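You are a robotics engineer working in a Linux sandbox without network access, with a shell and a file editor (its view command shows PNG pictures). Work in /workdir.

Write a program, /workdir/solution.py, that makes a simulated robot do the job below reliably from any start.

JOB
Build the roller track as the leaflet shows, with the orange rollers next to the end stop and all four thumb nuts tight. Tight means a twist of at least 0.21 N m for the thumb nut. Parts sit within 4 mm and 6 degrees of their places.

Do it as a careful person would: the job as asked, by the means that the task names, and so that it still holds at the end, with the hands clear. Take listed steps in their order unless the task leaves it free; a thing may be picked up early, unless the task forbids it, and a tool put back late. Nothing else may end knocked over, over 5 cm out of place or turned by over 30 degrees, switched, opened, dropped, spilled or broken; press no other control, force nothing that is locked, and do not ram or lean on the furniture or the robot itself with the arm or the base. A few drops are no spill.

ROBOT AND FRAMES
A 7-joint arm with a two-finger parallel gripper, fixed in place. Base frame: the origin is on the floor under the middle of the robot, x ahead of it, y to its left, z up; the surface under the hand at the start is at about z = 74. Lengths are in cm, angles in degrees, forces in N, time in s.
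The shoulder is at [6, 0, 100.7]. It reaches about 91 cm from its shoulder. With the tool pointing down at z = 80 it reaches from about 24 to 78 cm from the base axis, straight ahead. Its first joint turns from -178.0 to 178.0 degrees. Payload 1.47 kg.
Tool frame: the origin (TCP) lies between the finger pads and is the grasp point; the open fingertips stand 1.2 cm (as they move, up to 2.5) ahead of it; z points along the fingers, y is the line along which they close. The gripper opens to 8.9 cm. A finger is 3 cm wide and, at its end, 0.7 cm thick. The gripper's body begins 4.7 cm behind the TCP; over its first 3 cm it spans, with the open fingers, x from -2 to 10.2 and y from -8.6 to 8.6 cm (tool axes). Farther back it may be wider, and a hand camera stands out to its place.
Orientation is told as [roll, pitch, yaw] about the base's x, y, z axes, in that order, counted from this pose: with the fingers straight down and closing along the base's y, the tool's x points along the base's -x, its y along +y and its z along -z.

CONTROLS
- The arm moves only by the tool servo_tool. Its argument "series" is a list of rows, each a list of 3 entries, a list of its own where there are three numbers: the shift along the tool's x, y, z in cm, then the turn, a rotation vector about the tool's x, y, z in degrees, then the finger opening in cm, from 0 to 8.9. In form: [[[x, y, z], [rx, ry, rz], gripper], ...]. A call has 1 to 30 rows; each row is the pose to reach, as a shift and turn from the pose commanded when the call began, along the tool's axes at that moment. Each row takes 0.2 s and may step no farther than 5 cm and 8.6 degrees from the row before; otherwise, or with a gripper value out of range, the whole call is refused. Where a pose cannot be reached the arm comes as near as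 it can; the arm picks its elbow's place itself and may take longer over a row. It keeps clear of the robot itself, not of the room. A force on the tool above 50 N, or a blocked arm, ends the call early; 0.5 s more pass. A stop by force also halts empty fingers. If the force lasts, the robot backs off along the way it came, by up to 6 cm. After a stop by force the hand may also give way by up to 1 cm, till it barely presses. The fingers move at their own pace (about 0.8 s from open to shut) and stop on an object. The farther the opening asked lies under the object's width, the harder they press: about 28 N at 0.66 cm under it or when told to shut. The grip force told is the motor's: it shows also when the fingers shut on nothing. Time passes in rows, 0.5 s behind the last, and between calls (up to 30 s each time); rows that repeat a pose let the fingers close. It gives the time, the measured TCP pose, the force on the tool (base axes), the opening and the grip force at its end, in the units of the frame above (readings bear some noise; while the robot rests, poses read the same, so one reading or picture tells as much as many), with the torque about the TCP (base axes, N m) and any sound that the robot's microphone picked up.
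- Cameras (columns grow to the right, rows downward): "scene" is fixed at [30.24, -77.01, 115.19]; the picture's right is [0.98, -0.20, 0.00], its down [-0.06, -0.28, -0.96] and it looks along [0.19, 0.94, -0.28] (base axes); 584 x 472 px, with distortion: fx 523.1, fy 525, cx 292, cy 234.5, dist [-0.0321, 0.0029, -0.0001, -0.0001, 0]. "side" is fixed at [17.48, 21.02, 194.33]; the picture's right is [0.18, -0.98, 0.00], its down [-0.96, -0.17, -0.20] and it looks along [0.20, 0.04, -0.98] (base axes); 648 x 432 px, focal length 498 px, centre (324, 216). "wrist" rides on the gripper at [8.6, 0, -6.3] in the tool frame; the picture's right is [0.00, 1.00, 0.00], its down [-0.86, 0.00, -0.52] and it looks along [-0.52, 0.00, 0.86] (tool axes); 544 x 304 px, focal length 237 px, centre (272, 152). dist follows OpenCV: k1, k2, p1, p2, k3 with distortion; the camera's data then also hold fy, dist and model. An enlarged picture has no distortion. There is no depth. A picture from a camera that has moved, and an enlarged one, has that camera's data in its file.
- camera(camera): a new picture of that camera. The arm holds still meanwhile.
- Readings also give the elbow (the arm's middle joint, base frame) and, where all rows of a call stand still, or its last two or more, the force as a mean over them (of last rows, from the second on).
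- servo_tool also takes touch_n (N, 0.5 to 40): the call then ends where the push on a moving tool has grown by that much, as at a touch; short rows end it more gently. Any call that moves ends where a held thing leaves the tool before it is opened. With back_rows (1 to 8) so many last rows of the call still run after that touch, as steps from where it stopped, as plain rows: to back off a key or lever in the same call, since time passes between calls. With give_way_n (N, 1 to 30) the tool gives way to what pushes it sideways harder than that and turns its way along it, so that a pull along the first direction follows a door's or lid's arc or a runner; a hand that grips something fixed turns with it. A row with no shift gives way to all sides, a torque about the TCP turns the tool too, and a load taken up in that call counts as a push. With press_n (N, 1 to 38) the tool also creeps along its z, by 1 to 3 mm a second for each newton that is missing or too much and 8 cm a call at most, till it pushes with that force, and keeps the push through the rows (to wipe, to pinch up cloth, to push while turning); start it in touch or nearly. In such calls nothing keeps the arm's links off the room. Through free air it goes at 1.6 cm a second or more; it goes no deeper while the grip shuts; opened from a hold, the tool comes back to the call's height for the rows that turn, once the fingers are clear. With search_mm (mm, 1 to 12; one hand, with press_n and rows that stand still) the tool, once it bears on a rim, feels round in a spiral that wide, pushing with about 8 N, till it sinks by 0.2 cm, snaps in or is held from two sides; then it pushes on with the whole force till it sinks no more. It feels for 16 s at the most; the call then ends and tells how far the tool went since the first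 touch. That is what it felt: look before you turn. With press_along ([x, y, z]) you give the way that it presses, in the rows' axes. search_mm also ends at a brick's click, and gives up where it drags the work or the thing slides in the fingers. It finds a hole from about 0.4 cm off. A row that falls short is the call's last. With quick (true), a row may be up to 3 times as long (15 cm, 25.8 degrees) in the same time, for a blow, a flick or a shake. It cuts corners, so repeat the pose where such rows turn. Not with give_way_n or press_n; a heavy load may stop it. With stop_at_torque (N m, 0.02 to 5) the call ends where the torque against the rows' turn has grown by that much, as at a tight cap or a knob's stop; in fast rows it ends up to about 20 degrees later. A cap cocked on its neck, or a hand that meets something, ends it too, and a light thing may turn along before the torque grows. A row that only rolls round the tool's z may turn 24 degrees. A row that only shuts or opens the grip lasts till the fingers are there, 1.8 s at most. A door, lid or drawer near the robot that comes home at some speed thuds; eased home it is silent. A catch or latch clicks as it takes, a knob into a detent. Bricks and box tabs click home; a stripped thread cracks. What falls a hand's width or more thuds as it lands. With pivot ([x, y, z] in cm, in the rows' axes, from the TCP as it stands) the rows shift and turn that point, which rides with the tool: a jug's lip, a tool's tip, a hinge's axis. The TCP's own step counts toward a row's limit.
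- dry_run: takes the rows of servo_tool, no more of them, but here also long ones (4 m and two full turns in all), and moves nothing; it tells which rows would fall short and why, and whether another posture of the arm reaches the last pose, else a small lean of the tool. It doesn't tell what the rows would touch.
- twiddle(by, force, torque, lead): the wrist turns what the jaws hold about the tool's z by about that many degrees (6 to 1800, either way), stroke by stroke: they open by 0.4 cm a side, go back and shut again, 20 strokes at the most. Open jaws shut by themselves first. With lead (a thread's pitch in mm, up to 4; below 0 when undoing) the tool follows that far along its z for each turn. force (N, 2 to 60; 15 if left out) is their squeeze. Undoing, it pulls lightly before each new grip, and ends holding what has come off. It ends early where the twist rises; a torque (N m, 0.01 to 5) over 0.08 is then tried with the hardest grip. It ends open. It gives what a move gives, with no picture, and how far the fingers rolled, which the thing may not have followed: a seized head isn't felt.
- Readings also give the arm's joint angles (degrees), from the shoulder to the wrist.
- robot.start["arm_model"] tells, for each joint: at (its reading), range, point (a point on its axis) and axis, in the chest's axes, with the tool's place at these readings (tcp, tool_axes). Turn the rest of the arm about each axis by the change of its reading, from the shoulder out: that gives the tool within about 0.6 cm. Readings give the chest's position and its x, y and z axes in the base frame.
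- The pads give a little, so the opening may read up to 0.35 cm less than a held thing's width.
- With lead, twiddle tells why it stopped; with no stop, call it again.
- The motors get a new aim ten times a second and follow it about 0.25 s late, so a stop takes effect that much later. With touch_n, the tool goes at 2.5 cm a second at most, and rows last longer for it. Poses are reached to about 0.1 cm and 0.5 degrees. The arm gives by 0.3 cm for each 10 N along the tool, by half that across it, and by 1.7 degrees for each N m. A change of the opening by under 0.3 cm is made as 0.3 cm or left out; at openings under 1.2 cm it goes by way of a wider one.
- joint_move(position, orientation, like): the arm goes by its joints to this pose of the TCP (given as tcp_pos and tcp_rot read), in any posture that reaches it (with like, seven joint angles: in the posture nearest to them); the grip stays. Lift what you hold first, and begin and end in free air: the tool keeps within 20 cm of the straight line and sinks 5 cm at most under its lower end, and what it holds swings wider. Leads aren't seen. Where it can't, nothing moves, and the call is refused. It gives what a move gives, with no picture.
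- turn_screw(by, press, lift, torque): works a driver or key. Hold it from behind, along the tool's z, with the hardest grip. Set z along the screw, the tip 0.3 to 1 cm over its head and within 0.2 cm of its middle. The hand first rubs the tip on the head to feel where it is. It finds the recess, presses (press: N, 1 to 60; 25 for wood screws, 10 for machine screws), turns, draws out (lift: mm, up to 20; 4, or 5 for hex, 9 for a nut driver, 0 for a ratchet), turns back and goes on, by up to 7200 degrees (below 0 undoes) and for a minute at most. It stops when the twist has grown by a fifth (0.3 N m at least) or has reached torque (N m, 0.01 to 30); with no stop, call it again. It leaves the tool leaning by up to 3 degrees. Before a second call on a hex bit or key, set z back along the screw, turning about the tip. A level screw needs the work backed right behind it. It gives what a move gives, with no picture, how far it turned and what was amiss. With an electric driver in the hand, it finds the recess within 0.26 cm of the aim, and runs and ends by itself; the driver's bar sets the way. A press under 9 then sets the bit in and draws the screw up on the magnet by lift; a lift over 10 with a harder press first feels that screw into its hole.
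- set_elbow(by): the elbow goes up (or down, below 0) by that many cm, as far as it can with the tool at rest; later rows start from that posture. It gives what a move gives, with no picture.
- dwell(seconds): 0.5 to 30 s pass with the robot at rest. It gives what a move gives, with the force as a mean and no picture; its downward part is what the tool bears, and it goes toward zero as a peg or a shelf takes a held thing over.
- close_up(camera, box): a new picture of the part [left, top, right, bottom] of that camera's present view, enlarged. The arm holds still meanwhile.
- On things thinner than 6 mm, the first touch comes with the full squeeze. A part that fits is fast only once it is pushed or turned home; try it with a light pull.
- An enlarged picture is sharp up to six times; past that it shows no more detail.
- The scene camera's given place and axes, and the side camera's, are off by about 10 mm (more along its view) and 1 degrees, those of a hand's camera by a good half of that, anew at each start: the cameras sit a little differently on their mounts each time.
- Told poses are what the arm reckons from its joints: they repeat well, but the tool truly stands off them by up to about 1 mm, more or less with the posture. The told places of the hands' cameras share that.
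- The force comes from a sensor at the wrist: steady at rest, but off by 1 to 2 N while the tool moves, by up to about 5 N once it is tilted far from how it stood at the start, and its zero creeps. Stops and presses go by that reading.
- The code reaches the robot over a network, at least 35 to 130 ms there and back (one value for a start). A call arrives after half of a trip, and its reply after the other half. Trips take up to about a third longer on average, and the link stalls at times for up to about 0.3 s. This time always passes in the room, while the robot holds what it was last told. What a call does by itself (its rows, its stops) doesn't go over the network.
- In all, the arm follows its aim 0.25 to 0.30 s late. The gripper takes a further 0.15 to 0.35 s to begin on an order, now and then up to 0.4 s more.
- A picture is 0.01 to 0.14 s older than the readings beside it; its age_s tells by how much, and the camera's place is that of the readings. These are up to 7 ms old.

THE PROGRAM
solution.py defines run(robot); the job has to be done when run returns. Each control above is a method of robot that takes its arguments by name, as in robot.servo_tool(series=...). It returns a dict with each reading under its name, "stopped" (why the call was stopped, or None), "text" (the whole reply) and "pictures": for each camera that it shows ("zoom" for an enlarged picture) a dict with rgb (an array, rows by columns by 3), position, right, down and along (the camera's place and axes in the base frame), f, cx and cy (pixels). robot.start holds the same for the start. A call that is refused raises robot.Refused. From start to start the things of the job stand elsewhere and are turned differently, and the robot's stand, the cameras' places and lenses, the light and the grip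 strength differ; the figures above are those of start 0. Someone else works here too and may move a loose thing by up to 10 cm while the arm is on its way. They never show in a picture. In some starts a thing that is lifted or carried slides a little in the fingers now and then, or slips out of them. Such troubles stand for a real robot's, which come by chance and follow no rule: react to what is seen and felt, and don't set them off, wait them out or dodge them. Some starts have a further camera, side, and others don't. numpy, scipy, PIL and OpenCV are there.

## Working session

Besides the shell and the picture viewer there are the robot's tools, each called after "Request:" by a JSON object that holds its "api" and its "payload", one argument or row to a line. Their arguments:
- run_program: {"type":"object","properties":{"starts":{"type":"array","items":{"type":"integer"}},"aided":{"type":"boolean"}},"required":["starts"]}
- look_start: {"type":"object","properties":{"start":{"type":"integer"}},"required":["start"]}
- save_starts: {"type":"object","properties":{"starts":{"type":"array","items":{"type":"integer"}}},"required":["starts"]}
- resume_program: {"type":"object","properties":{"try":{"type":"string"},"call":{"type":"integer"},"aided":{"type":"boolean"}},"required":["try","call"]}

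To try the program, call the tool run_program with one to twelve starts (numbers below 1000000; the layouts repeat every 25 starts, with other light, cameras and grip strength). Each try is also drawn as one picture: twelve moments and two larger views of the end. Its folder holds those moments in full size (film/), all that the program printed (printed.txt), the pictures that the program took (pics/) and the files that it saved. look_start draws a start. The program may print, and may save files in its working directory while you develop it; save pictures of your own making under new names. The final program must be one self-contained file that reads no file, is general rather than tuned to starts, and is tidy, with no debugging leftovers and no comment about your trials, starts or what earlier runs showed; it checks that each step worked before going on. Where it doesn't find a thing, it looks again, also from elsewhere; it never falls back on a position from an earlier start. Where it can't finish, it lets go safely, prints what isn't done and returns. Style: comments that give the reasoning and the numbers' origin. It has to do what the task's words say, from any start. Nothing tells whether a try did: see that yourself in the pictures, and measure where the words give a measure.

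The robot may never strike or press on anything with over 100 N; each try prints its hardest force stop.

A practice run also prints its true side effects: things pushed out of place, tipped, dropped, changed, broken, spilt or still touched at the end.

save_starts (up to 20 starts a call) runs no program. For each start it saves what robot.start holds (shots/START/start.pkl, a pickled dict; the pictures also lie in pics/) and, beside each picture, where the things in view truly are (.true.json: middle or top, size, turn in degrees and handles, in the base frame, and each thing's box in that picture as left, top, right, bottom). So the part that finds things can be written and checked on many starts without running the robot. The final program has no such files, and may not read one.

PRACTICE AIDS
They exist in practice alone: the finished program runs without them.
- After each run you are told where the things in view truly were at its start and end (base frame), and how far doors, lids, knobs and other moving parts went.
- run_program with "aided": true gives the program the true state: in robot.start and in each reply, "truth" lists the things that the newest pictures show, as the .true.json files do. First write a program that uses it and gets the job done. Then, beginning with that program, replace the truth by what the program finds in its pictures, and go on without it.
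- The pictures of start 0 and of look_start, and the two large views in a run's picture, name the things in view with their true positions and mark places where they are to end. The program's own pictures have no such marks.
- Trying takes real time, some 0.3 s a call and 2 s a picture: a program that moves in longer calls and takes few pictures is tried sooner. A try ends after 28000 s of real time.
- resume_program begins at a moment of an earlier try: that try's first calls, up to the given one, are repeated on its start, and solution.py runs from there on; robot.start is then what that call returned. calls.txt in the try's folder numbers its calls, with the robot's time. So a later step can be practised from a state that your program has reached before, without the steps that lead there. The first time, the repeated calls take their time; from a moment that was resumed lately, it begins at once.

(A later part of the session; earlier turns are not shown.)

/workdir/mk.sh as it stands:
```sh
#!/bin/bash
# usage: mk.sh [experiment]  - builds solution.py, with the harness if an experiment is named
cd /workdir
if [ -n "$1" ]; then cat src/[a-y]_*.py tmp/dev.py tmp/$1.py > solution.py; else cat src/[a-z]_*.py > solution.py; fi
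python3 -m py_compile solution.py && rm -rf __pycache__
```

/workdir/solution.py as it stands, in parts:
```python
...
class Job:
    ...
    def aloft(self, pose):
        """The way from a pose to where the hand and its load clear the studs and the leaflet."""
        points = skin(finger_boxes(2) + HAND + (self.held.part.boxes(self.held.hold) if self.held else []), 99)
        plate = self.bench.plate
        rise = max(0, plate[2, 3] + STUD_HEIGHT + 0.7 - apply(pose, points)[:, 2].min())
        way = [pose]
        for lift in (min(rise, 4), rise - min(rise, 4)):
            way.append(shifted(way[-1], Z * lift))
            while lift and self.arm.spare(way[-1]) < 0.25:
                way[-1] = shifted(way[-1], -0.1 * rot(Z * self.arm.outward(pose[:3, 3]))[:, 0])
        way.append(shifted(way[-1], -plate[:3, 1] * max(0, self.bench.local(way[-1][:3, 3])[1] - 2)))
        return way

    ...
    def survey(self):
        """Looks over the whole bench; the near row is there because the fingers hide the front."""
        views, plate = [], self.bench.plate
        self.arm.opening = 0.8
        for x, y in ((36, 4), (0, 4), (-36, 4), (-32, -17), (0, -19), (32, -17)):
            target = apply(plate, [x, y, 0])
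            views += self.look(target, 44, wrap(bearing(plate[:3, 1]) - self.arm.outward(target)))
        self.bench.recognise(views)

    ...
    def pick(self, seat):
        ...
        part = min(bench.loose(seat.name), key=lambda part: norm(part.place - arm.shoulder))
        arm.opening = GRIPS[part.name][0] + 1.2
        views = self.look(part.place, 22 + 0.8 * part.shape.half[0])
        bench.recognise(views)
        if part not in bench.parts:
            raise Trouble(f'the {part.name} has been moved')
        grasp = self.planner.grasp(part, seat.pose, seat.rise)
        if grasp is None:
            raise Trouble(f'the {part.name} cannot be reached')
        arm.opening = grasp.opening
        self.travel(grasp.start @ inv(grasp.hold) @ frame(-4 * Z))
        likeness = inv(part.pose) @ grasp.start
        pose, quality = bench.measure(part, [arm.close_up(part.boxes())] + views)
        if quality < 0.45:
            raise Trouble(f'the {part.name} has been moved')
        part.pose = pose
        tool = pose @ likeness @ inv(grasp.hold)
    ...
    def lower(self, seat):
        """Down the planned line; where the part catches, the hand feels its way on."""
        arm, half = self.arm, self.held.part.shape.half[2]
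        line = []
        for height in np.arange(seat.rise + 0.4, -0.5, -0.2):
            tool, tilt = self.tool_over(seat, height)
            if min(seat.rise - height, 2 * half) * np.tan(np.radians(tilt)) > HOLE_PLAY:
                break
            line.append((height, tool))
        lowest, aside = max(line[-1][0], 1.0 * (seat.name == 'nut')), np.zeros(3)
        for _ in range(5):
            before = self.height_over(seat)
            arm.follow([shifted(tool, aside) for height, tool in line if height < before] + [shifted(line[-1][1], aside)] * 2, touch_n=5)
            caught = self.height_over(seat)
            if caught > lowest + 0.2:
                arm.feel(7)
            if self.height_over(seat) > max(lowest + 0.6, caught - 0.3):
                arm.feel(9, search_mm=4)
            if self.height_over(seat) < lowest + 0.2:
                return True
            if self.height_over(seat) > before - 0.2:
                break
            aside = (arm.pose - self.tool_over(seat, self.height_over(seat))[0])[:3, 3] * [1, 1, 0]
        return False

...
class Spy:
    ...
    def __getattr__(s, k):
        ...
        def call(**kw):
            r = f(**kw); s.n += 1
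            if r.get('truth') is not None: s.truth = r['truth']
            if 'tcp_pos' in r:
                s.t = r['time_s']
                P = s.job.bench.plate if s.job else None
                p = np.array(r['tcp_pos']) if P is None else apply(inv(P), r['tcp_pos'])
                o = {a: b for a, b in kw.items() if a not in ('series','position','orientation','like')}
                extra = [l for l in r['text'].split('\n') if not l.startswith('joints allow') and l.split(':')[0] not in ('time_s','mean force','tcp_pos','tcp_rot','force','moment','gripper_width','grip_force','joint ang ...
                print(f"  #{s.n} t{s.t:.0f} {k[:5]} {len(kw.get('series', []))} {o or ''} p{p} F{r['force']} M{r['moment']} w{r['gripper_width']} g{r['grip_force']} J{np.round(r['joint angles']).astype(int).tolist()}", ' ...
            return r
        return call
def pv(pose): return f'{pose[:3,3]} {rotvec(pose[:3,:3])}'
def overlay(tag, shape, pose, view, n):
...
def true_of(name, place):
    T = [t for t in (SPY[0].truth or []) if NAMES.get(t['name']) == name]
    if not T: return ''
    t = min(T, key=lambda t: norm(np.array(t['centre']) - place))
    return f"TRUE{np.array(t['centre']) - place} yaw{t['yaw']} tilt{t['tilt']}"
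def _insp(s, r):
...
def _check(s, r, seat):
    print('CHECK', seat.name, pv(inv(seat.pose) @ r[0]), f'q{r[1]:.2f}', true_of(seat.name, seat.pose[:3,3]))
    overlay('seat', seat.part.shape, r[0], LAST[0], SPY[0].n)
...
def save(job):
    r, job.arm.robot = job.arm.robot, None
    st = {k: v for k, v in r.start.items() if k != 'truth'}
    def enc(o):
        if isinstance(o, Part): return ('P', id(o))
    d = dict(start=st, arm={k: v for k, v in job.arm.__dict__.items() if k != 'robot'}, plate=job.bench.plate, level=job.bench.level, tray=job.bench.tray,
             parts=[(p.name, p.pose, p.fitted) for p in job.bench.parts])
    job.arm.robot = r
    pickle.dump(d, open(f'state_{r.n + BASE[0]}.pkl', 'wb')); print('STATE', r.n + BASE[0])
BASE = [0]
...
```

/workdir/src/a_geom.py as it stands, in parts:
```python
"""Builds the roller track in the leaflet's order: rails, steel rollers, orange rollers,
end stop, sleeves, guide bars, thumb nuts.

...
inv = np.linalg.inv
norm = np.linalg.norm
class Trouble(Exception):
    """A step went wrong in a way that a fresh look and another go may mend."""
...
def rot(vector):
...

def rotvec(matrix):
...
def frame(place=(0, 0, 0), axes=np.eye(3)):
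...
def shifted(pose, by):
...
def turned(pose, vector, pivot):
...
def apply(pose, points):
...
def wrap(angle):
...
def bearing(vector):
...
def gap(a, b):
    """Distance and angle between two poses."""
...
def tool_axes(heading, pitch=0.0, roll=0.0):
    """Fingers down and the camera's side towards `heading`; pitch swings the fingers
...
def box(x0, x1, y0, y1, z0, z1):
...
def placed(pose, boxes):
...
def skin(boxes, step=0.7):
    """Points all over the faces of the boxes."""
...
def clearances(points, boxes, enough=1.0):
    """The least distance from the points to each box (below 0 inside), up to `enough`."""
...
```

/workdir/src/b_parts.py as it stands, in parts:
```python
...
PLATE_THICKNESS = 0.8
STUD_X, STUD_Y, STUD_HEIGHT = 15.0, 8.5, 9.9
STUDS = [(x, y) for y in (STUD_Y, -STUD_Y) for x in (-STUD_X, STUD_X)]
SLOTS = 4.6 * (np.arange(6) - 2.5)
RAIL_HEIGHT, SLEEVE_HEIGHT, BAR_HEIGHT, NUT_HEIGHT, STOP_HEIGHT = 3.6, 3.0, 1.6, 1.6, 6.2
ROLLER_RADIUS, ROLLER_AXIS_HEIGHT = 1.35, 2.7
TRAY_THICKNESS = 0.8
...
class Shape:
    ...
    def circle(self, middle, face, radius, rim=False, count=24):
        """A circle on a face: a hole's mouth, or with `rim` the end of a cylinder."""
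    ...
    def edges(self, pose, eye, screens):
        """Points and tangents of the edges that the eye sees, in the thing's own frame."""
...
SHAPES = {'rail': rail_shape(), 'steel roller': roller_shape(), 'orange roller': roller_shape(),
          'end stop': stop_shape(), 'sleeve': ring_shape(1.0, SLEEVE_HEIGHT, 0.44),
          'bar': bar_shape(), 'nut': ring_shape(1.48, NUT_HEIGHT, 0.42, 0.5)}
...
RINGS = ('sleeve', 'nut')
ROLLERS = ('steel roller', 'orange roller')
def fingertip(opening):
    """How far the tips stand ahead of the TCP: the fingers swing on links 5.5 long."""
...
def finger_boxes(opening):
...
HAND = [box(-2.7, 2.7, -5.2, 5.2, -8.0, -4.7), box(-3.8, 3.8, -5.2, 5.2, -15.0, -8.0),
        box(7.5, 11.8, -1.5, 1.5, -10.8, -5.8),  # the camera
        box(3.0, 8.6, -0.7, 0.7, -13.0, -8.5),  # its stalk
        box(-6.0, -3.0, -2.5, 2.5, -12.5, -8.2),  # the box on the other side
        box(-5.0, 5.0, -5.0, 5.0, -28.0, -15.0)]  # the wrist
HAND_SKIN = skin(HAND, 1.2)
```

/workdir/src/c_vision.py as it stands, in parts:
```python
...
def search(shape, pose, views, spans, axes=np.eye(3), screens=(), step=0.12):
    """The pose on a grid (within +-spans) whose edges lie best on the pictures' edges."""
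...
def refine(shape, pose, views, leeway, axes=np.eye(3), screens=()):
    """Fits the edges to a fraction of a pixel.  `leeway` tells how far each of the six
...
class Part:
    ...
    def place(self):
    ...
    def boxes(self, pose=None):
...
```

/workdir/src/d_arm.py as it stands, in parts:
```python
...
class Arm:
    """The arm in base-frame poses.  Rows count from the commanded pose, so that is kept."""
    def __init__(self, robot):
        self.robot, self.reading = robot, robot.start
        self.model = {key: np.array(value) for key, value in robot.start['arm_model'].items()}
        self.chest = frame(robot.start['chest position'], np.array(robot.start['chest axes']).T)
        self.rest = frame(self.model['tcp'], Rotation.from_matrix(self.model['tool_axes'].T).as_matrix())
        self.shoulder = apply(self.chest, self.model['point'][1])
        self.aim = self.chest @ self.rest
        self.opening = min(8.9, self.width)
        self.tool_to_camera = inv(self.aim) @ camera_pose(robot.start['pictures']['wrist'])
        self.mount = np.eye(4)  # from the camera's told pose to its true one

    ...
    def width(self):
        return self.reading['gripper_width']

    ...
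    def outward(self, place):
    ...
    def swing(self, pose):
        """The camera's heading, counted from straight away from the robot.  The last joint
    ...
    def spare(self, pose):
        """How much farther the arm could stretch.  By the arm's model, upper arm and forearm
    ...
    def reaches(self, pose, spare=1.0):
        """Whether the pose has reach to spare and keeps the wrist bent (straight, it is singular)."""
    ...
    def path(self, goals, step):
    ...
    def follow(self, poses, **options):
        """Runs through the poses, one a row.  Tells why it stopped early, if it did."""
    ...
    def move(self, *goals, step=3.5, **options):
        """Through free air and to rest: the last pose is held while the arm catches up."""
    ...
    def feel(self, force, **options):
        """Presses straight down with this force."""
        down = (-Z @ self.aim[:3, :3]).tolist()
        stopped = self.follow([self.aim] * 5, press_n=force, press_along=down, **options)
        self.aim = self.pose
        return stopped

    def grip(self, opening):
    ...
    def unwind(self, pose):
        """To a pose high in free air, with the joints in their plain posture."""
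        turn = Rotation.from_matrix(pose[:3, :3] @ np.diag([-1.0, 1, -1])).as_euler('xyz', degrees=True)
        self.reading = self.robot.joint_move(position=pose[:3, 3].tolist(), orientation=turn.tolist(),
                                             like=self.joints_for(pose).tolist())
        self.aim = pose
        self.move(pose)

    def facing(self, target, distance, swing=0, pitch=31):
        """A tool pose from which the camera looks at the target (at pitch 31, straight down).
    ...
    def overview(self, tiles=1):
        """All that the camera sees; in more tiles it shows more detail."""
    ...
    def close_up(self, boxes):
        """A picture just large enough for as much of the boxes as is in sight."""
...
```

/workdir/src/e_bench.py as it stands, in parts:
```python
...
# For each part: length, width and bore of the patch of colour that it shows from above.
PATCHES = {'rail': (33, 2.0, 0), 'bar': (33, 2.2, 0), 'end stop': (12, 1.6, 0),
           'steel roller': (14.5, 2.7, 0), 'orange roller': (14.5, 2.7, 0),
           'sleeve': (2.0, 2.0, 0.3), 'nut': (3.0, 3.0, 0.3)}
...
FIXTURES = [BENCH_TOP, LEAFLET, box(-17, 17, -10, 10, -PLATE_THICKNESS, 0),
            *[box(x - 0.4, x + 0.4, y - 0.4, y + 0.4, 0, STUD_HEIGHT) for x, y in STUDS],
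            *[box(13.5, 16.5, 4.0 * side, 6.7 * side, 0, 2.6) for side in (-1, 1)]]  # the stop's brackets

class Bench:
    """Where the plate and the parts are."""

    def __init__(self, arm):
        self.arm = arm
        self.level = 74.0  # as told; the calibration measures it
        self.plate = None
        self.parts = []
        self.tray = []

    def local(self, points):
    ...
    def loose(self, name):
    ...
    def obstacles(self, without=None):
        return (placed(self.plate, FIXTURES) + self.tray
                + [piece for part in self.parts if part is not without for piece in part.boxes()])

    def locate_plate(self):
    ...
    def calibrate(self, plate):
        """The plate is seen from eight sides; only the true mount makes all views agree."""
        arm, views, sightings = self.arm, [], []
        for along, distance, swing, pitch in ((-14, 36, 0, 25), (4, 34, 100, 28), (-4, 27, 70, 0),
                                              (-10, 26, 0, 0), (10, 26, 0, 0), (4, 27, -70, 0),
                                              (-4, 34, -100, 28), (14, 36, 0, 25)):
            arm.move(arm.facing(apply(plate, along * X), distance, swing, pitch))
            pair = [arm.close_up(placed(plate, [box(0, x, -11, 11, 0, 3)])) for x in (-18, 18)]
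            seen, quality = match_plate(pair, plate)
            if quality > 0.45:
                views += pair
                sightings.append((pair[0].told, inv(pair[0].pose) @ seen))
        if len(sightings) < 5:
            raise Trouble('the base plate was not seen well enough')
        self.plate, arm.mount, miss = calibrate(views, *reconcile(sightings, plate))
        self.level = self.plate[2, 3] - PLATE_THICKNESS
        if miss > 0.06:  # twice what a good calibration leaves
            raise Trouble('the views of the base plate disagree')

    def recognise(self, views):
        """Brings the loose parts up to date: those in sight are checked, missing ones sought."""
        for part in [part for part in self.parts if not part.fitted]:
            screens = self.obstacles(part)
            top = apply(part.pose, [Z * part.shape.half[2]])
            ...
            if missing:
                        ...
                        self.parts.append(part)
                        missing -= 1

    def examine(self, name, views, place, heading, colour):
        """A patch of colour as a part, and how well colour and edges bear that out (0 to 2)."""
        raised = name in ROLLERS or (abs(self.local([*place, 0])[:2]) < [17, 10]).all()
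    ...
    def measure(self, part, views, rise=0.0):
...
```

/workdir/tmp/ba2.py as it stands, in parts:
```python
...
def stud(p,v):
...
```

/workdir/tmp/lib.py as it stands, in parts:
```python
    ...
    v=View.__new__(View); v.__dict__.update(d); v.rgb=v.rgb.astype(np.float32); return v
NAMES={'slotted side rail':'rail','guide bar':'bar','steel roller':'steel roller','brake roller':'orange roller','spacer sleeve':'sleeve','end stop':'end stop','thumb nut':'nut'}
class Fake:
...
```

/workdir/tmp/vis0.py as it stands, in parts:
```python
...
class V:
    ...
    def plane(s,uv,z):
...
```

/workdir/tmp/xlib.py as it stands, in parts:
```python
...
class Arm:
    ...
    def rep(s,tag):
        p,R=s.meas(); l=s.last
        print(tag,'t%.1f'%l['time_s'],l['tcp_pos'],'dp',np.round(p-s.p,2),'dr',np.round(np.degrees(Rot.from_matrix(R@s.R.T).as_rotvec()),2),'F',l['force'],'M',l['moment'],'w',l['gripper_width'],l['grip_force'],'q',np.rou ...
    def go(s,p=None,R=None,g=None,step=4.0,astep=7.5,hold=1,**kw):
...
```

```bash
cd /workdir; cat > src/f_plan.py <<'EOF'


# ---------------------------------------------------------------- choosing a grasp

PINCH = 0.9  # held no deeper than this, a rail or bar can rock between the fingertips
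# For each part: its width between the pads; how far over its middle the fingers' depth is
# counted from; the depths to try, best first; and how far from its middle it may be held.
GRIPS = {'rail': (2.0, RAIL_HEIGHT / 2, (2.4, PINCH), 4), 'bar': (2.2, BAR_HEIGHT / 2, (1.35, PINCH), 4),
         'end stop': (1.6, STOP_HEIGHT / 2, (1.9,), 2),
         'steel roller': (2.7, 0, (0.85, 0.6, 0.4), 6), 'orange roller': (2.7, 0, (0.85, 0.6, 0.4), 6),
         'sleeve': (2.0, SLEEVE_HEIGHT / 2, (2.0,), 0), 'nut': (2.9, NUT_HEIGHT / 2, (1.3,), 0)}
LONG = ('rail', 'bar')  # these go onto two studs at once
THREAD_LENGTH, THREAD_PLAY = 1.75, 0.21  # a stud's threaded end, and the play of a hole on it
FREE_TILT = 2.0  # what the play on the plain shank allows a rail
NUT_OPENING = 3.8


class Seat:
    """A place for a part, and how far above it the part is clear of everything."""

    def __init__(self, name, pose, rise):
        self.name, self.pose, self.rise = name, pose, rise
        self.part = None


class Grasp:
    """`hold` is the part's pose in the tool frame; `start` and `end` are its poses when it is
    taken and let go, as the hand sees them (a round part looks the same from many sides)."""

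    def __init__(self, part, hold, start, end, opening):
        self.part, self.hold, self.start, self.end = part, hold, start, end
        self.opening, self.width = opening, GRIPS[part.name][0]
        self.bias, self.quality = np.eye(4), 1.0  # of the camera's first sight of it in the fingers


def holds(name):
    """The ways to hold a part, plainest first: (cost, hold, depth).  A pitch keeps the pads flat on it."""
    width, anchor, depths, farthest = GRIPS[name]
    ways = []
    for pitch, offset, depth in itertools.product(range(-40, 41, 5), range(-farthest, farthest + 1, 2), depths):
        axes = tool_axes(0, pitch)
        past = (depth - 1.6 * abs(axes[2, 0])) / -axes[2, 2]  # the pad's lower corner is at that depth
        tool = frame([offset, 0, anchor] - (fingertip(width) - past) * axes[:, 2], axes)
        if past > -0.3 + 0.6 * (name not in ROLLERS):
            ways.append((abs(pitch) / 20 + abs(offset) / 3 + 0.7 * depths.index(depth), inv(tool), depth))
    return sorted(ways, key=lambda way: way[0])


def likenesses(name, pose):
    """The poses in which a part would look just the same, and how awkward each is."""
    turns = range(0, 360, 15) if name in RINGS else (0, 180)
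    rolls = sorted(range(-30, 31, 5), key=abs) if name in ROLLERS else (0,)
    return [(abs(roll) / 15, pose @ frame(axes=rot(Z * turn) @ rot(X * roll))) for roll in rolls for turn in turns]


def hand_skin(opening):
    return np.vstack([skin(finger_boxes(opening), 0.8), HAND_SKIN])


class Planner:
    def __init__(self, arm, bench):
        self.arm, self.bench = arm, bench

    def rocked(self, name, pose, hold, tilt, play):
        """The tool pose with the hand tipped about a rail's or bar's length.  The part tips
        along as far as its play on the studs allows; for the rest it rocks in the fingers."""
        half, along = SHAPES[name].half[2], self.bench.plate[:3, 0]
        engaged = np.clip(self.bench.plate[2, 3] + STUD_HEIGHT - pose[2, 3] + half, 0, 2 * half)
        allowed = min(tilt, np.degrees(np.arctan2(play, engaged)))
        part = turned(pose, along * allowed, pose[:3, 3] + Z * (engaged / 2 - half))
        return turned(part @ inv(hold), along * (tilt - allowed), apply(part, Z * (half - PINCH / 2)))

    def tool_for(self, name, pose, hold):
        """The tool pose that has a part at this pose, and the tilt that this takes where the
        far studs lie beyond the upright hand's reach."""
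        if name not in LONG:
            return pose @ inv(hold), 0
        for tilt in np.arange(0, 25, 0.25):
            tool = self.rocked(name, pose, hold, tilt, THREAD_PLAY)
            if self.arm.spare(tool) > 0.3 + np.clip((tilt - FREE_TILT) / 3, 0, 1):  # rocking takes some room
                break
        return tool, tilt

    def strain(self, tools, hand, obstacles):
        """How awkward it is to be at these poses; inf if the arm can't or the hand would touch."""
        if min(map(self.arm.spare, tools)) < 0.3 or not self.arm.reaches(tools[0], 0.3):
            return np.inf
        room = np.ones(len(obstacles))
        for tool in tools:
            room = np.minimum(room, clearances(apply(tool, hand), obstacles))
            if room.min() < 0.12:
                return np.inf
        return (4 * (np.maximum(0.6 - room, 0) ** 2).sum() + (self.arm.swing(tools[0]) / 130) ** 4
                + max(0, 1 - self.arm.spare(tools[0])))

    def stance(self, seat, hold, opening, obstacles, most_tilt, limit):
        """The cheapest way to have the hand at a seat, back out and lift: (cost, part's pose)."""
        hand, best = hand_skin(opening), None
        ways = likenesses(seat.name, seat.pose)
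        for cost, alike in sorted(ways, key=lambda way: way[0] + abs(self.arm.swing(way[1] @ inv(hold))) / 1000):
            if cost >= limit:
                break
            tools, tilts = zip(*[self.tool_for(seat.name if most_tilt else None, shifted(alike, Z * up), hold)
                                 for up in (0, 1.2, seat.rise + 0.7)])
            if tilts[-1] <= most_tilt:
                cost += min(tilts[-1], 4) / 2
                cost += self.strain([*tools, tools[0] @ frame(-1.2 * Z), tools[0] @ frame(-4 * Z)], hand, obstacles)
                if cost < limit:
                    limit, best = cost, alike
        return (np.inf, None) if best is None else (limit, best)

    def grasp(self, part, seat, on_track=True, limit=10.0):
        """The best grasp for bringing the part to the seat, or None."""
        obstacles, width, best = self.bench.obstacles(part), GRIPS[part.name][0], None
        for cost, hold, depth in holds(part.name):
            if cost >= limit:
                break
            most_tilt = on_track * (20 if depth == PINCH else FREE_TILT)
            placing, end = self.stance(seat, hold, width + 0.6, obstacles, most_tilt, limit - cost)
            for extra, opening in ((0, width + 1.2), (0.4, width + 0.6)) if end is not None else ():
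                total = cost + placing + extra
                taking, start = self.stance(Seat(part.name, part.pose, 3.3), hold, opening, obstacles, 0, limit - total)
                if start is not None:
                    limit = total + taking
                    best = Grasp(part, hold, start, end, opening)
        return best

    def stroke(self, seat):
        """Tool poses 4 degrees apart that turn a seated nut clockwise by 88 to 152 degrees.
        At a far stud the hand leans, so it has to swing about the stud, not its own axis."""
        obstacles, hand = self.bench.obstacles(seat.part), hand_skin(NUT_OPENING)
        away = self.arm.outward(seat.pose[:3, 3])
        for half, (_, hold, _) in ((half, way) for way in holds('nut') for half in (76, 60, 44)):
            for middle in (0, 20, -20, 40, -40):
                tools = [frame(seat.pose[:3, 3], rot(Z * (away + middle - turn))) @ inv(hold)
                         for turn in range(-half, half + 1, 4)]
                if all(self.strain([tool, shifted(tool, Z), shifted(tool, Z) @ frame(-3 * Z)], hand, obstacles) < 2.5
                       for tool in tools[::-2]):
                    return tools
        raise Trouble('there is no room to turn the nut')


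def leaflet_steps(plate):
    """The seats in the leaflet's order; of each kind the far ones come first."""
    def seat(name, x, y, height, rise=None, turn=0):
        half = SHAPES[name].half[2]
        return Seat(name, plate @ frame((x, y, height), rot(Z * turn)), rise or STUD_HEIGHT - height + half)

    sleeves, bars = RAIL_HEIGHT + SLEEVE_HEIGHT / 2, RAIL_HEIGHT + SLEEVE_HEIGHT + BAR_HEIGHT / 2
    return [*[seat('rail', 0, y, RAIL_HEIGHT / 2) for y in (STUD_Y, -STUD_Y)],
            *[seat('steel roller' if k < 4 else 'orange roller', x, 0, ROLLER_AXIS_HEIGHT,
                   RAIL_HEIGHT - ROLLER_AXIS_HEIGHT + ROLLER_RADIUS, 90) for k, x in enumerate(SLOTS)],
            seat('end stop', STUD_X, 0, STOP_HEIGHT / 2, 2.6, 90),
            *[seat('sleeve', x, y, sleeves) for x, y in STUDS],
            *[seat('bar', 0, y, bars) for y in (STUD_Y, -STUD_Y)],
            *[seat('nut', x, y, bars + (BAR_HEIGHT + NUT_HEIGHT) / 2) for x, y in STUDS]]
EOF
cat > src/g_job.py <<'EOF'


# ---------------------------------------------------------------- the job

THREAD_PITCH = 0.125  # M8
NUT_START = 0.9  # a nut slips on to less than this over its seat before its thread takes
TIGHT, PULL_TO = 0.21, 0.36  # asked for, and aimed at; the pads slip on the nut at about 0.5


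class Job:
    def __init__(self, robot):
        self.arm = Arm(robot)
        self.bench = Bench(self.arm)
        self.planner = Planner(self.arm, self.bench)
        self.held = None  # the grasp in force

    # -------- getting about

    def aloft(self, pose):
        """The way from a pose to where the hand and its load clear the studs and the leaflet."""
        points = skin(finger_boxes(2) + HAND + (self.held.part.boxes(self.held.hold) if self.held else []), 99)
        plate = self.bench.plate
        rise = max(0, plate[2, 3] + STUD_HEIGHT + 1.6 * (not self.held) + 0.7 - apply(pose, points)[:, 2].min())
        way = [pose]
        for lift in (min(rise, 4), rise - min(rise, 4)):
            way.append(shifted(way[-1], Z * lift))
            while lift and self.arm.spare(way[-1]) < 0.25:
                way[-1] = shifted(way[-1], -0.1 * rot(Z * self.arm.outward(pose[:3, 3]))[:, 0])
        way.append(shifted(way[-1], -plate[:3, 1] * max(0, self.bench.local(way[-1][:3, 3])[1] - 2)))
        return way

    def travel(self, goal):
        way = self.aloft(self.arm.aim)[1:] + self.aloft(goal)[::-1]
        self.arm.move(*way, step=2.5 if self.held else 3.5)

    def look(self, target, distance, swing=0):
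        self.travel(self.arm.facing(target, distance, swing))
        return self.arm.overview(2)

    def survey(self):
        """Looks over the whole bench; the near row is there because the fingers hide the front."""
        views, plate = [], self.bench.plate
        self.arm.opening = 0.8
        for x, y in ((36, 4), (0, 4), (-36, 4), (-32, -17), (0, -19), (32, -17)):
            target = apply(plate, [x, y, 0])
            views += self.look(target, 44, wrap(bearing(plate[:3, 1]) - self.arm.outward(target)))
        self.bench.recognise(views)

    # -------- taking a part

    def find(self, name):
        """The nearest loose part of a kind, sought afresh from close by, and the views of it."""
        bench = self.bench
        if not bench.loose(name):
            self.survey()
        if not bench.loose(name):
            raise Trouble(f'no {name} is to be seen')
        known = min(bench.loose(name), key=lambda part: norm(part.place - self.arm.shoulder))
        bench.parts.remove(known)
        self.arm.opening = GRIPS[name][0] + 1.2
        views = self.look(known.place, 22 + 0.8 * known.shape.half[0])
        bench.recognise(views)
        for part in bench.loose(name):
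            if norm(part.place - known.place) < 1.5:
                return part, views
        raise Trouble(f'the {name} is no longer where it was')

    def pick(self, grasp, views):
        arm, bench, part = self.arm, self.bench, grasp.part
        arm.opening = grasp.opening
        self.travel(grasp.start @ inv(grasp.hold) @ frame(-4 * Z))
        view = arm.close_up(part.boxes())
        pose, quality = bench.measure(part, [view])
        if quality < 0.45 or gap(pose, part.pose)[0] > 0.4:
            raise Trouble(f'the {part.name} is no longer where it was')
        likeness = inv(part.pose) @ grasp.start
        part.pose = bench.measure(part, [view] + views)[0]
        grasp.start = part.pose @ likeness
        tool = grasp.start @ inv(grasp.hold)
        arm.move(tool @ frame(-3.5 * Z))
        arm.move(tool, step=0.4, touch_n=5)
        arm.grip(0)
        self.held = grasp
        self.confirm_grip()
        # The camera judges changes of the hold better than the hold itself, unless that is far off.
        seen, grasp.quality = self.sight_in_hand()
        if gap(seen, grasp.hold)[0] < 0.25:
            grasp.bias = inv(seen) @ grasp.hold

    def gripping(self, width):
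        return width - 0.45 < self.arm.width < width + 0.35  # the pads give by up to 0.35

    def confirm_grip(self):
        if not self.gripping(self.held.width):
            raise Trouble(f'the {self.held.part.name} is not in the fingers')

    def sight_in_hand(self):
        """The part's pose in the fingers.  They leave it free to slide and turn in the pads' plane."""
        arm, grasp, shape = self.arm, self.held, self.held.part.shape
        view = arm.close_up(grasp.part.boxes(arm.pose @ grasp.hold))
        axes, leeway = view.tool[:3, :3], (0.3, 0.1, 0.3, 0.5, 2, 0.5)
        fit = refine(shape, view.tool @ grasp.hold, [view], leeway, axes)
        if fit[1] < 0.8 * grasp.quality:
            pose = search(shape, view.tool @ grasp.hold, [view], (1, 0, 1.2, 0, 8, 0), axes, step=0.15)
            wider = refine(shape, pose, [view], leeway, axes)
            fit = wider if wider[1] > fit[1] + 0.1 else fit
        return inv(view.tool) @ fit[0], fit[1]

    def inspect(self):
        """Brings the hold up to date, in case the part has slid."""
        self.confirm_grip()
        grasp = self.held
        seen, quality = self.sight_in_hand()
        if quality < 0.5 * grasp.quality:
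            raise Trouble(f'the {grasp.part.name} has shifted in the fingers')
        distance, angle = gap(seen @ grasp.bias, grasp.hold)
        if distance > 0.08 or angle > 1.5:  # less is the noise of measuring
            grasp.hold = seen @ grasp.bias

    # -------- putting it in

    def tool_over(self, height):
        grasp = self.held
        name = grasp.part.name if grasp.end[2, 3] > self.bench.plate[2, 3] + 1.5 else None  # on the track
        return self.planner.tool_for(name, shifted(grasp.end, Z * height), grasp.hold)

    def height(self):
        """How far the held part is over its seat."""
        return (self.arm.pose @ self.held.hold - self.held.end)[2, 3]

    def hover(self, seat):
        self.travel(self.tool_over(seat.rise + 0.7)[0])
        self.inspect()
        self.arm.move(self.tool_over(seat.rise + 0.5)[0])

    def lower(self, lowest):
        """Down the planned line; where the part catches, the hand feels its way on."""
        arm, aside = self.arm, np.zeros(3)
        for _ in range(5):
            before = self.height()
            heights = [*np.arange(before - 0.1, lowest - 0.4, -0.2), lowest - 0.4, lowest - 0.4]
            arm.follow([shifted(self.tool_over(height)[0], aside) for height in heights], touch_n=5)
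            self.confirm_grip()
            caught = self.height()
            if caught > lowest + 0.2:
                arm.feel(7)
            if self.height() > lowest + 0.2:
                self.inspect()
            if self.height() > max(lowest + 0.5, caught - 0.3):
                arm.feel(9, search_mm=4)
            if self.height() < lowest + 0.2:
                return
            if self.height() > before - 0.2:
                break
            aside = (arm.pose - self.tool_over(self.height())[0])[:3, 3] * [1, 1, 0]
        raise Trouble(f'the {self.held.part.name} does not go in')

    def right(self, height):
        """A tipped part hangs on the studs' threads.  Tipping the hand further rocks it
        upright between the fingertips, and friction keeps it so as the hand comes back."""
        grasp, pose = self.held, shifted(self.held.end, Z * height)
        tilt = self.tool_over(height)[1]
        further = tilt + np.degrees(THREAD_PLAY / THREAD_LENGTH) + 1.5  # 1.5 of it springs back
        tools = [self.planner.rocked(grasp.part.name, pose, grasp.hold, *way) for way in ((further, THREAD_PLAY), (tilt, 0))]
        self.arm.follow(self.arm.path(tools, 0.4) + tools[-1:] * 3)
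        grasp.hold = inv(tools[-1]) @ pose

    def insert(self, seat):
        self.hover(seat)
        if self.tool_over(seat.rise)[1] > FREE_TILT + 1:
            self.lower(seat.rise - THREAD_LENGTH + 0.4)
            self.right(seat.rise - THREAD_LENGTH)
        self.lower(NUT_START * (seat.name == 'nut'))
        part, height = self.held.part, self.height()
        self.release()
        part.pose, part.fitted, seat.part = shifted(seat.pose, Z * height * (seat.name == 'nut')), True, part

    def release(self):
        arm = self.arm
        arm.grip(self.held.width + 0.6)
        self.held = None
        arm.move(arm.aim @ frame(-4 * Z), step=1.5)

    def set_down(self):
        """Lays the held part down at its grasp's end, by touch."""
        grasp = self.held
        self.travel(self.tool_over(2.0)[0])
        self.arm.follow([self.tool_over(height)[0] for height in np.arange(1.8, -0.7, -0.2)], touch_n=4)
        grasp.part.pose = frame(grasp.end[:3, 3], rot(Z * bearing(grasp.end[:3, 0])))
        self.release()

    def fetch(self, part, views):
        """Brings a part nearer or clear of its neighbours, where it can be gripped as its seat needs."""
        for pose in self.bench.free_places(part)[:6]:
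            grasp = self.planner.grasp(part, Seat(part.name, pose, 2.0), on_track=False, limit=14)
            if grasp is not None:
                self.pick(grasp, views)
                return self.set_down()
        raise Trouble(f'the {part.name} cannot be reached')

    def check(self, seat):
        """Measures a fitted part, from afar too if the nearest view leaves doubt."""
        part = seat.part
        for first in (True, False):
            views = [self.arm.close_up(part.boxes())] if first else self.look(part.place, 28)
            pose, quality = self.bench.measure(part, views, rise=1)
            if quality > 0.45 and gap(pose, part.pose)[0] < 0.3:
                return pose
        self.bench.parts.remove(part)
        seat.part = None
        raise Trouble(f'the {seat.name} is not in its place')

    def fit(self, seat):
        while True:
            part, views = self.find(seat.name)
            grasp = self.planner.grasp(part, seat)
            if grasp is not None:
                break
            if part.place[2] < -1:
                raise Trouble('')
            self.fetch(part, views)
        self.pick(grasp, views)
        self.insert(seat)
        self.check(seat)

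    # -------- the nuts

    def take_hold(self, tools, height):
        """Swings the open hand through these poses and grips the nut.  Gives the force and
        the moment before the grip, which are the sensor's zero in this posture."""
        arm = self.arm
        arm.move(*[shifted(tool, Z * height) for tool in tools])
        zero = arm.force, arm.moment
        arm.grip(0)
        if not self.gripping(GRIPS['nut'][0]):
            raise Trouble('the fingers missed the nut')
        return zero

    def approach(self, seat):
        """Brings the open hand over a nut on its stud.  Gives the stroke and the nut's height."""
        stroke = self.planner.stroke(seat)
        self.arm.opening = NUT_OPENING
        self.travel(shifted(stroke[0], Z) @ frame(-3 * Z))
        height = (self.check(seat) - seat.pose)[2, 3]
        self.travel(shifted(stroke[0], Z) @ frame(-3 * Z))
        return stroke, max(height, 0)

    def run_down(self, seat):
        """Turns the nut down stroke by stroke until it meets the bar."""
        arm = self.arm
        stroke, height = self.approach(seat)
        sweep, back = 4 * (len(stroke) - 1), stroke[:1]
        for _ in range(int((height / THREAD_PITCH + 2) * 360 / sweep)):  # two turns to spare
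            self.take_hold(back, height)
            heights = np.maximum(height - THREAD_PITCH / 90 * np.arange(len(stroke)), 0)
            stopped = arm.follow([shifted(tool, Z * up) for tool, up in zip(stroke, heights)][2::2], stop_at_torque=0.2)
            arm.grip(NUT_OPENING)
            reached = int(np.argmin([gap(arm.pose, tool)[1] for tool in stroke]))
            height, back = heights[reached], stroke[reached::-1][::2] + stroke[:1]
            seat.part.pose = shifted(seat.pose, Z * height)
            if stopped and height < 0.15:
                arm.move(arm.aim @ frame(-4 * Z), step=1.5)
                return
        raise Trouble('the nut does not come down onto the bar')

    def pull_tight(self, seat):
        """Turns the nut on in small steps until it bears the twist at rest.  (Moving, it shows
        more than it keeps.)  The pads hold best on its flats, which come by every 45 degrees."""
        arm = self.arm
        stroke, height = self.approach(seat)
        if height > 0.15:
            raise Trouble('the nut stands off the bar')
        force, moment = self.take_hold(stroke[:1], 0)
        borne = 0
        for tool in stroke[1:]:
            arm.follow([tool] * 4)
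            lever = (arm.pose - seat.pose)[:3, 3] / 100  # from the stud to the TCP, in m
            borne = max(borne, (arm.moment - moment + np.cross(lever, arm.force - force))[2])
            if borne > PULL_TO:
                break
        arm.grip(NUT_OPENING)
        arm.move(arm.aim @ frame(-4 * Z), step=1.5)
        if borne < TIGHT + 0.08:  # the readings scatter by 0.02, and their zero drifts by 0.04
            raise Trouble(f'the nut bears only {borne:.2f} N m')

    # -------- the whole

    def recover(self):
        """Gets the hand free and empty after a trouble."""
        arm, grasp = self.arm, self.held
        if grasp is not None and self.gripping(grasp.width):
            grasp.end = grasp.start
            return self.set_down()
        self.held = None
        arm.grip(min(8.9, max(arm.opening, arm.width + 0.6)))
        arm.move(arm.aim @ frame(-3 * Z), step=1.5)

    def complete(self, seat):
        if seat.part is None:
            self.fit(seat)
        if seat.name == 'nut':
            self.run_down(seat)
            self.pull_tight(seat)

    def persist(self, step, *arguments):
        """Tries a step up to six times."""
        for _ in range(6):
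            try:
                return step(*arguments)
            except Trouble as trouble:
                print(f'{trouble}; trying again')
                self.recover()
        raise Trouble('giving up')

    def run(self):
        self.persist(self.bench.locate_plate)
        self.persist(self.survey)
        for seat in leaflet_steps(self.bench.plate):
            self.persist(self.complete, seat)
        self.travel(self.arm.facing(self.bench.plate[:3, 3], 40))
EOF
python3 - <<'EOF'
p='/workdir/src/e_bench.py'; s=open(p).read()
s=s.replace("        self.tray = []\n","        self.grooves = []  # the places of the rollers' tray\n")
s=s.replace('''        return (placed(self.plate, FIXTURES) + self.tray
                + [piece for part in self.parts if part is not without for piece in part.boxes()])
''','''        tray = [piece for groove in self.grooves for piece in placed(groove, [TRAY])]
        return (placed(self.plate, FIXTURES) + tray
                + [piece for part in self.parts if part is not without for piece in part.boxes()])

    def free_places(self, part):
        """Where a part can be laid down with room around it, those in easiest reach first."""
        if part.name in ROLLERS:  # anywhere but in the tray it would roll off
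            poses, room = self.grooves, 0.5
            things = [piece for other in self.parts for piece in other.boxes()]
        else:
            poses = [self.plate @ frame((x, y, part.shape.half[2] - PLATE_THICKNESS), rot(Z * turn))
                     for x in range(-42, 43, 3) for y in range(-23, 2, 3) for turn in (0, 90)]
            poses = [pose for pose in poses if self.local(apply(pose, skin(part.boxes(np.eye(4)), 99)))[:, 1].min() > -25]
            things, room = self.obstacles()[1:], 2.5
        poses = sorted(poses, key=lambda pose: abs(norm((pose[:3, 3] - self.arm.shoulder)[:2]) - 50))
        return [pose for pose in poses if clearances(skin(part.boxes(pose), 1.5), things, room).min() >= room]
''')
s=s.replace('''                        missing -= 1
''','''                        missing -= 1
                        if name in ROLLERS and all(gap(part.pose, groove)[0] > 2 for groove in self.grooves):
                            self.grooves.append(part.pose)
''')
s=s.replace('''

class Bench:''','''TRAY = box(-6.7, 6.7, -2.7, 2.7, -ROLLER_RADIUS - TRAY_THICKNESS, -ROLLER_RADIUS)  # under each roller


class Bench:''')
open(p,'w').write(s)
EOF
cat > tmp/dev.py <<'EOF'

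# ================= development harness
import pickle, time, os, traceback
np.set_printoptions(suppress=True, precision=2, linewidth=200)
NAMES={'slotted side rail':'rail','guide bar':'bar','steel roller':'steel roller','brake roller':'orange roller','spacer sleeve':'sleeve','end stop':'end stop','thumb nut':'nut'}
import builtins
LOG = open('log.txt', 'w')
def log(*a): builtins.print(*a, file=LOG, flush=True)
def say(*a): log('SAY', *a); builtins.print(*a)
def print(*a): say(f'[{SPY[0].n+BASE[0]}]', *a)
class Spy:
    def __init__(s, robot):
        s.r = robot; s.start = robot.start; s.Refused = robot.Refused; s.n = 0; s.truth = None; s.job = None; s.t = 0
    def __getattr__(s, k):
        f = getattr(s.r, k)
        def call(**kw):
            r = f(**kw); s.n += 1
            if r.get('truth') is not None: s.truth = r['truth']
            if 'tcp_pos' in r:
                s.t = r['time_s']
                P = s.job.bench.plate if s.job else None
                p = np.array(r['tcp_pos']) if P is None else apply(inv(P), r['tcp_pos'])
                o = {a: b for a, b in kw.items() if a not in ('series','position','orientation','like','press_along')}
                extra = [l.split('; the commanded')[0] for l in r['text'].split('\n') if not l.startswith('joints allow') and l.split(':')[0] not in ('time_s','mean force','tcp_pos','tcp_rot','force','moment','gripper_width','grip_force','joint angles','elbow','chest position','chest axes')]
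                log(f"  #{s.n+BASE[0]} t{s.t:.0f} {k[:5]} {len(kw.get('series', []))} {o or ''} p{p} F{r['force']} M{r['moment']} w{r['gripper_width']} g{r['grip_force']} J{np.round(r['joint angles']).astype(int).tolist()}", '|'.join(extra)[:260])
                if 'heard' in r['text']: say(f'[{s.n+BASE[0]}]', [l for l in extra if 'heard' in l])
            return r
        return call
def pv(pose): return f'{pose[:3,3]} {rotvec(pose[:3,:3])}'
def overlay(tag, shape, pose, view):
    im = view.rgb.astype(np.uint8).copy()
    im = cv2.resize(im, None, fx=1.5, fy=1.5)
    for p in view.edges(shape, pose, [])[1]: cv2.circle(im, tuple(((p + 0.5) * 1.5).astype(int)), 1, (0, 255, 0), -1)
    cv2.imwrite(f'ov_{SPY[0].n+BASE[0]:04d}_{tag}.jpg', im[..., ::-1])
def wrapm(cls, name, after=None, before=None):
    f = getattr(cls, name)
    def g(self, *a, **k):
        if before: before(self, *a, **k)
        t = time.process_time()
        r = f(self, *a, **k)
        CPU[0] = time.process_time() - t
        if after: after(self, r, *a, **k)
        return r
    setattr(cls, name, g)
SPY = [None]; LAST = [None]; CPU = [0]; BASE = [0]
wrapm(Arm, 'close_up', lambda s, r, *a: LAST.__setitem__(0, r))
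def true_of(name, place):
    T = [t for t in (SPY[0].truth or []) if NAMES.get(t['name']) == name]
    if not T: return ''
    t = min(T, key=lambda t: norm(np.array(t['centre']) - place))
    return f"TRUE{np.array(t['centre']) - place} yaw{t['yaw']} tilt{t['tilt']}" if norm(np.array(t['centre']) - place) < 3 or name != 'nut' else ''
def _insp(s, r):
    g = s.held; d = inv(g.hold) @ r[0] @ g.bias
    log('INSPECT', g.part.name, pv(d), f'q{r[1]:.2f}', true_of(g.part.name, (LAST[0].tool @ g.hold)[:3,3]))
    overlay('hand', g.part.shape, LAST[0].tool @ r[0], LAST[0])
wrapm(Job, 'sight_in_hand', _insp)
def _meas(s, r, part, views, rise=0, **k):
    if len(views) == 1:
        log('MEASURE', part.name, 'fitted' if part.fitted else 'loose', pv(inv(part.pose) @ r[0]), f'q{r[1]:.2f}', true_of(part.name, part.place))
        overlay('seat' if part.fitted else 'hover', part.shape, r[0], views[0])
wrapm(Bench, 'measure', _meas)
wrapm(Bench, 'recognise', lambda s, r, v: log('RECOGNISE', len(s.parts), f'cpu{CPU[0]:.1f}'))
wrapm(Job, 'lower', lambda s, r, lowest: log('LOWER', f'h{s.height():.2f}', (inv(s.held.end) @ s.arm.pose @ s.held.hold)[:2,3]))
def _plan(s, g, part, *a, **k):
    if g is None: log('PLAN', part.name, 'NONE', f'cpu{CPU[0]:.1f}'); return
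    t = inv(g.hold); a = s.arm
    log(f"PLAN {part.name} at {s.bench.local(part.place)} p{np.degrees(np.arcsin(t[2,0])):.0f} tip{apply(t,[0,0,2.5])} r{np.degrees(np.arcsin(g.start[2,1])):.0f}/{np.degrees(np.arcsin(g.end[2,1])):.0f} sw{a.swing(g.start@t):.0f}/{a.swing(g.end@t):.0f} o{g.opening} cpu{CPU[0]:.1f}")
wrapm(Planner, 'grasp', _plan)
wrapm(Planner, 'stroke', lambda s, r, seat: log('STROKE', 4*(len(r)-1), f'p{np.degrees(np.arcsin(r[0][2,0])):.0f} sw{s.arm.swing(r[0]):.0f} cpu{CPU[0]:.1f}'))
def _complete(s, seat):
    log('====', seat.name, s.bench.local(seat.pose[:3,3])); save(s)
wrapm(Job, 'complete', None, _complete)
def save(job):
    r = job.arm.robot
    st = {k: v for k, v in r.start.items() if k != 'truth'}
    b = job.bench
    d = dict(start=st, arm={k: v for k, v in job.arm.__dict__.items() if k != 'robot'}, plate=b.plate, level=b.level, grooves=b.grooves,
             parts=[{k: v for k, v in p.__dict__.items() if k != 'shape'} for p in b.parts])
    pickle.dump(d, open(f'state_{r.n + BASE[0]}.pkl', 'wb')); log('STATE', r.n + BASE[0])
def load(robot, path):
    d = pickle.load(open(path, 'rb')); BASE[0] = int(path.split('_')[-1][:-4])
    spy = Spy(robot); spy.start = d['start']; job = Job(spy); spy.job = job; SPY[0] = spy
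    job.arm.__dict__.update(d['arm']); b = job.bench; b.plate, b.level = d['plate'], d['level']
    b.grooves = d['grooves'] if 'grooves' in d else [shifted(t[0], Z*1.75) for t in d['tray']]
    for p in d['parts']:
        if isinstance(p, tuple): p = dict(name=p[0], pose=p[1], fitted=p[2])
        b.parts.append(Part(p['name'], p['pose'])); b.parts[-1].__dict__.update(p)
    job.seats = leaflet_steps(b.plate)
    for seat in job.seats:
        for p in b.parts:
            if p.fitted and p.name == seat.name and norm(p.place - seat.pose[:3,3]) < 1.2: seat.part = p
    return job
def fresh(robot):
    spy = Spy(robot); job = Job(spy); spy.job = job; SPY[0] = spy
    return job
EOF
cat > tmp/x0.py <<'EOF'
def run(robot):
    fresh(robot).run()
EOF
cat > tmp/x8.py <<'EOF'
def run(robot):
    job = load(robot, '/workdir/runs/021_start3/state_58.pkl')
    for seat in job.seats[:1]+job.seats[9:11]+job.seats[13:14]: job.complete(seat)
EOF
./mk.sh x8
```

```text
(no output)
```

Request:
{"api": "resume_program", "payload": {
  "try": "runs/021_start3",
  "call": 58,
  "aided": true
}}

```text
start 3: the program crashed; ended at 109 s after 21 calls; force stops 0; side effects: track rail0 is still touched; picture: runs/026_start3/film.png
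truly, at the start (base frame, cm): slotted side rail middle [71.2, 29.6, 75.8], turned -1.0 degrees; guide bar middle [64.0, 40.4, 74.8], turned 0.0 degrees; slotted side rail middle [75.9, 34.7, 75.8], turned -179.0 degrees; guide bar middle [68.5, 51.9, 74.8], turned 28.0 degrees; steel roller middle [56.9, -33.2, 76.2], turned 0.0 degrees; steel roller middle [67.6, -31.7, 76.2], turned 0.0 degrees; steel roller middle [73.0, -31.0, 76.2], turned 0.0 degrees; steel roller middle [83.7, -29.5, 76.2], turned 0.0 degrees; brake roller middle [62.3, -32.4, 76.2], turned 0.0 degrees; brake roller middle [78.4, -30.2, 76.2], turned 0.0 degrees; spacer sleeve middle [48.1, -3.0, 75.5], turned -176.0 degrees; spacer sleeve middle [61.7, -15.6, 75.5], turned 156.0 degrees; spacer sleeve middle [59.9, 23.7, 75.5], turned 38.0 degrees; spacer sleeve middle [68.4, -14.5, 75.5], turned -103.0 degrees; end stop middle [55.3, -11.1, 77.1], turned 11.0 degrees; thumb nut middle [51.8, 23.1, 74.8], turned 15.0 degrees
truly, at the end (base frame, cm): slotted side rail middle [81.7, 6.1, 85.4], turned 90.0 degrees; guide bar middle [64.0, 40.4, 74.8], turned 0.0 degrees; slotted side rail middle [75.9, 34.7, 75.8], turned -179.0 degrees; guide bar middle [68.5, 51.9, 74.8], turned 28.0 degrees; steel roller middle [56.9, -33.2, 76.2], turned 0.0 degrees; steel roller middle [67.6, -31.7, 76.2], turned 0.0 degrees; steel roller middle [73.0, -31.0, 76.2], turned 0.0 degrees; steel roller middle [83.7, -29.5, 76.2], turned 0.0 degrees; brake roller middle [62.3, -32.4, 76.2], turned 0.0 degrees; brake roller middle [78.4, -30.2, 76.2], turned 0.0 degrees; spacer sleeve middle [48.1, -3.0, 75.5], turned -176.0 degrees; spacer sleeve middle [61.7, -15.6, 75.5], turned 156.0 degrees;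 spacer sleeve middle [59.9, 23.7, 75.5], turned 38.0 degrees; spacer sleeve middle [68.4, -14.5, 75.5], turned -103.0 degrees; end stop middle [55.3, -11.1, 77.1], turned 11.0 degrees; thumb nut middle [51.8, 23.1, 74.8], turned 15.0 degrees
Traceback (most recent call last):
  File "solution.py", line 1443, in run
    for seat in job.seats[:1]+job.seats[9:11]+job.seats[13:14]: job.complete(seat)
                                                                ~~~~~~~~~~~~^^^^^^
  File "solution.py", line 1385, in g
    r = f(self, *a, **k)
  File "solution.py", line 1325, in complete
    self.fit(seat)
    ~~~~~~~~^^^^^^
  File "solution.py", line 1248, in fit
    self.insert(seat)
    ~~~~~~~~~~~^^^^^^
  File "solution.py", line 1196, in insert
    self.lower(seat.rise - THREAD_LENGTH + 0.4)
    ~~~~~~~~~~^^^^^^^^^^^^^^^^^^^^^^^^^^^^^^^^^
  File "solution.py", line 1385, in g
    r = f(self, *a, **k)
  File "solution.py", line 1181, in lower
    raise Trouble(f'the {self.held.part.name} does not go in')
<run_path>.Trouble: the rail does not go in
```

```bash
cd /workdir; cat $(ls -d runs/* | tail -1)/log.txt | sed -e 's/ M\[[^]]*\]//; s/ J\[[^]]*\]//; s/stopped in row/STOP/; s/: the force on the tool changed by as much as was asked//' | awk '/====/{n++} n==1||n==4' | cut -c1-200
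```

```text
==== rail [0.  8.5 1.8]
STATE 58
  #59 t76 servo 26  p[-21.94  -6.12  26.22] F[0.0, 0.1, -0.1] w3.25 g0.1 
RECOGNISE 19 cpu1.7
PLAN rail at [-23.57  -2.35   1.  ] p-0 tip[0.  0.  0.9] r0/0 sw-26/85 o3.2 cpu2.6
  #64 t85 servo 18  p[-23.54  -2.39   8.31] F[0.1, -0.1, -0.3] w3.25 g0.1 
MEASURE rail loose [0.   0.02 0.  ] [0.   0.   0.05] q0.97 TRUE[ 0.1  -0.1  -0.02] yaw-1.0 tilt0
  #66 t86 servo 4  p[-23.56  -2.39   7.92] F[0.0, 0.1, -0.1] w3.25 g0.1 
  #67 t90 servo 12 {'touch_n': 5} p[-23.62  -2.35   4.37] F[0.1, 0.4, -0.2] w3.25 g0.2 
  #68 t91 servo 4  p[-23.6   -2.35   4.38] F[-0.1, -0.1, -0.1] w2.01 g27.9 
INSPECT rail [0.09 0.03 0.07] [-0.29 -0.44  0.23] q1.00 TRUE[ 0.14 -0.07 -0.  ] yaw-1.0 tilt0
  #70 t98 servo 30  p[-0.06  7.41 15.67] F[0.1, 0.4, -2.4] w2.01 g28.1 
  #71 t99 servo 2  p[-0.05  7.41 15.7 ] F[0.0, 0.3, -2.3] w2.01 g28.0 
INSPECT rail [ 0. -0. -0.] [ 0.11 -0.   -0.06] q1.00 TRUE[-0.01 -0.    0.01] yaw90.0 tilt13
  #73 t101 servo 4  p[-0.01  7.3  15.51] F[0.2, 0.2, -2.3] w2.01 g28.0 
  #74 t104 servo 13 {'touch_n': 5} p[ 0.06  7.47 14.01] F[0.6, 0.3, -2.2] w2.01 g27.6 STOP 11
  #75 t105 servo 5 {'press_n': 7} p[ 0.06  7.48 14.  ] F[-4.9, -0.6, 5.4] w2.01 g28.1 
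INSPECT rail [-0.01 -0.   -0.01] [ 0.17  0.21 -0.21] q1.00 TRUE[ 0.05 -0.02  0.02] yaw90.0 tilt13
  #77 t107 servo 6 {'touch_n': 5} p[ 0.07  7.55 13.92] F[1.6, 0.6, -2.2] w2.01 g28.1 STOP 4
  #78 t108 servo 5 {'press_n': 7} p[ 0.07  7.53 13.91] F[-1.5, 0.3, 5.6] w2.01 g28.2 
INSPECT rail [-0.01  0.    0.  ] [ 0.5   0.21 -0.27] q1.00 TRUE[-0.03 -0.01 -0.  ] yaw90.0 tilt12
```

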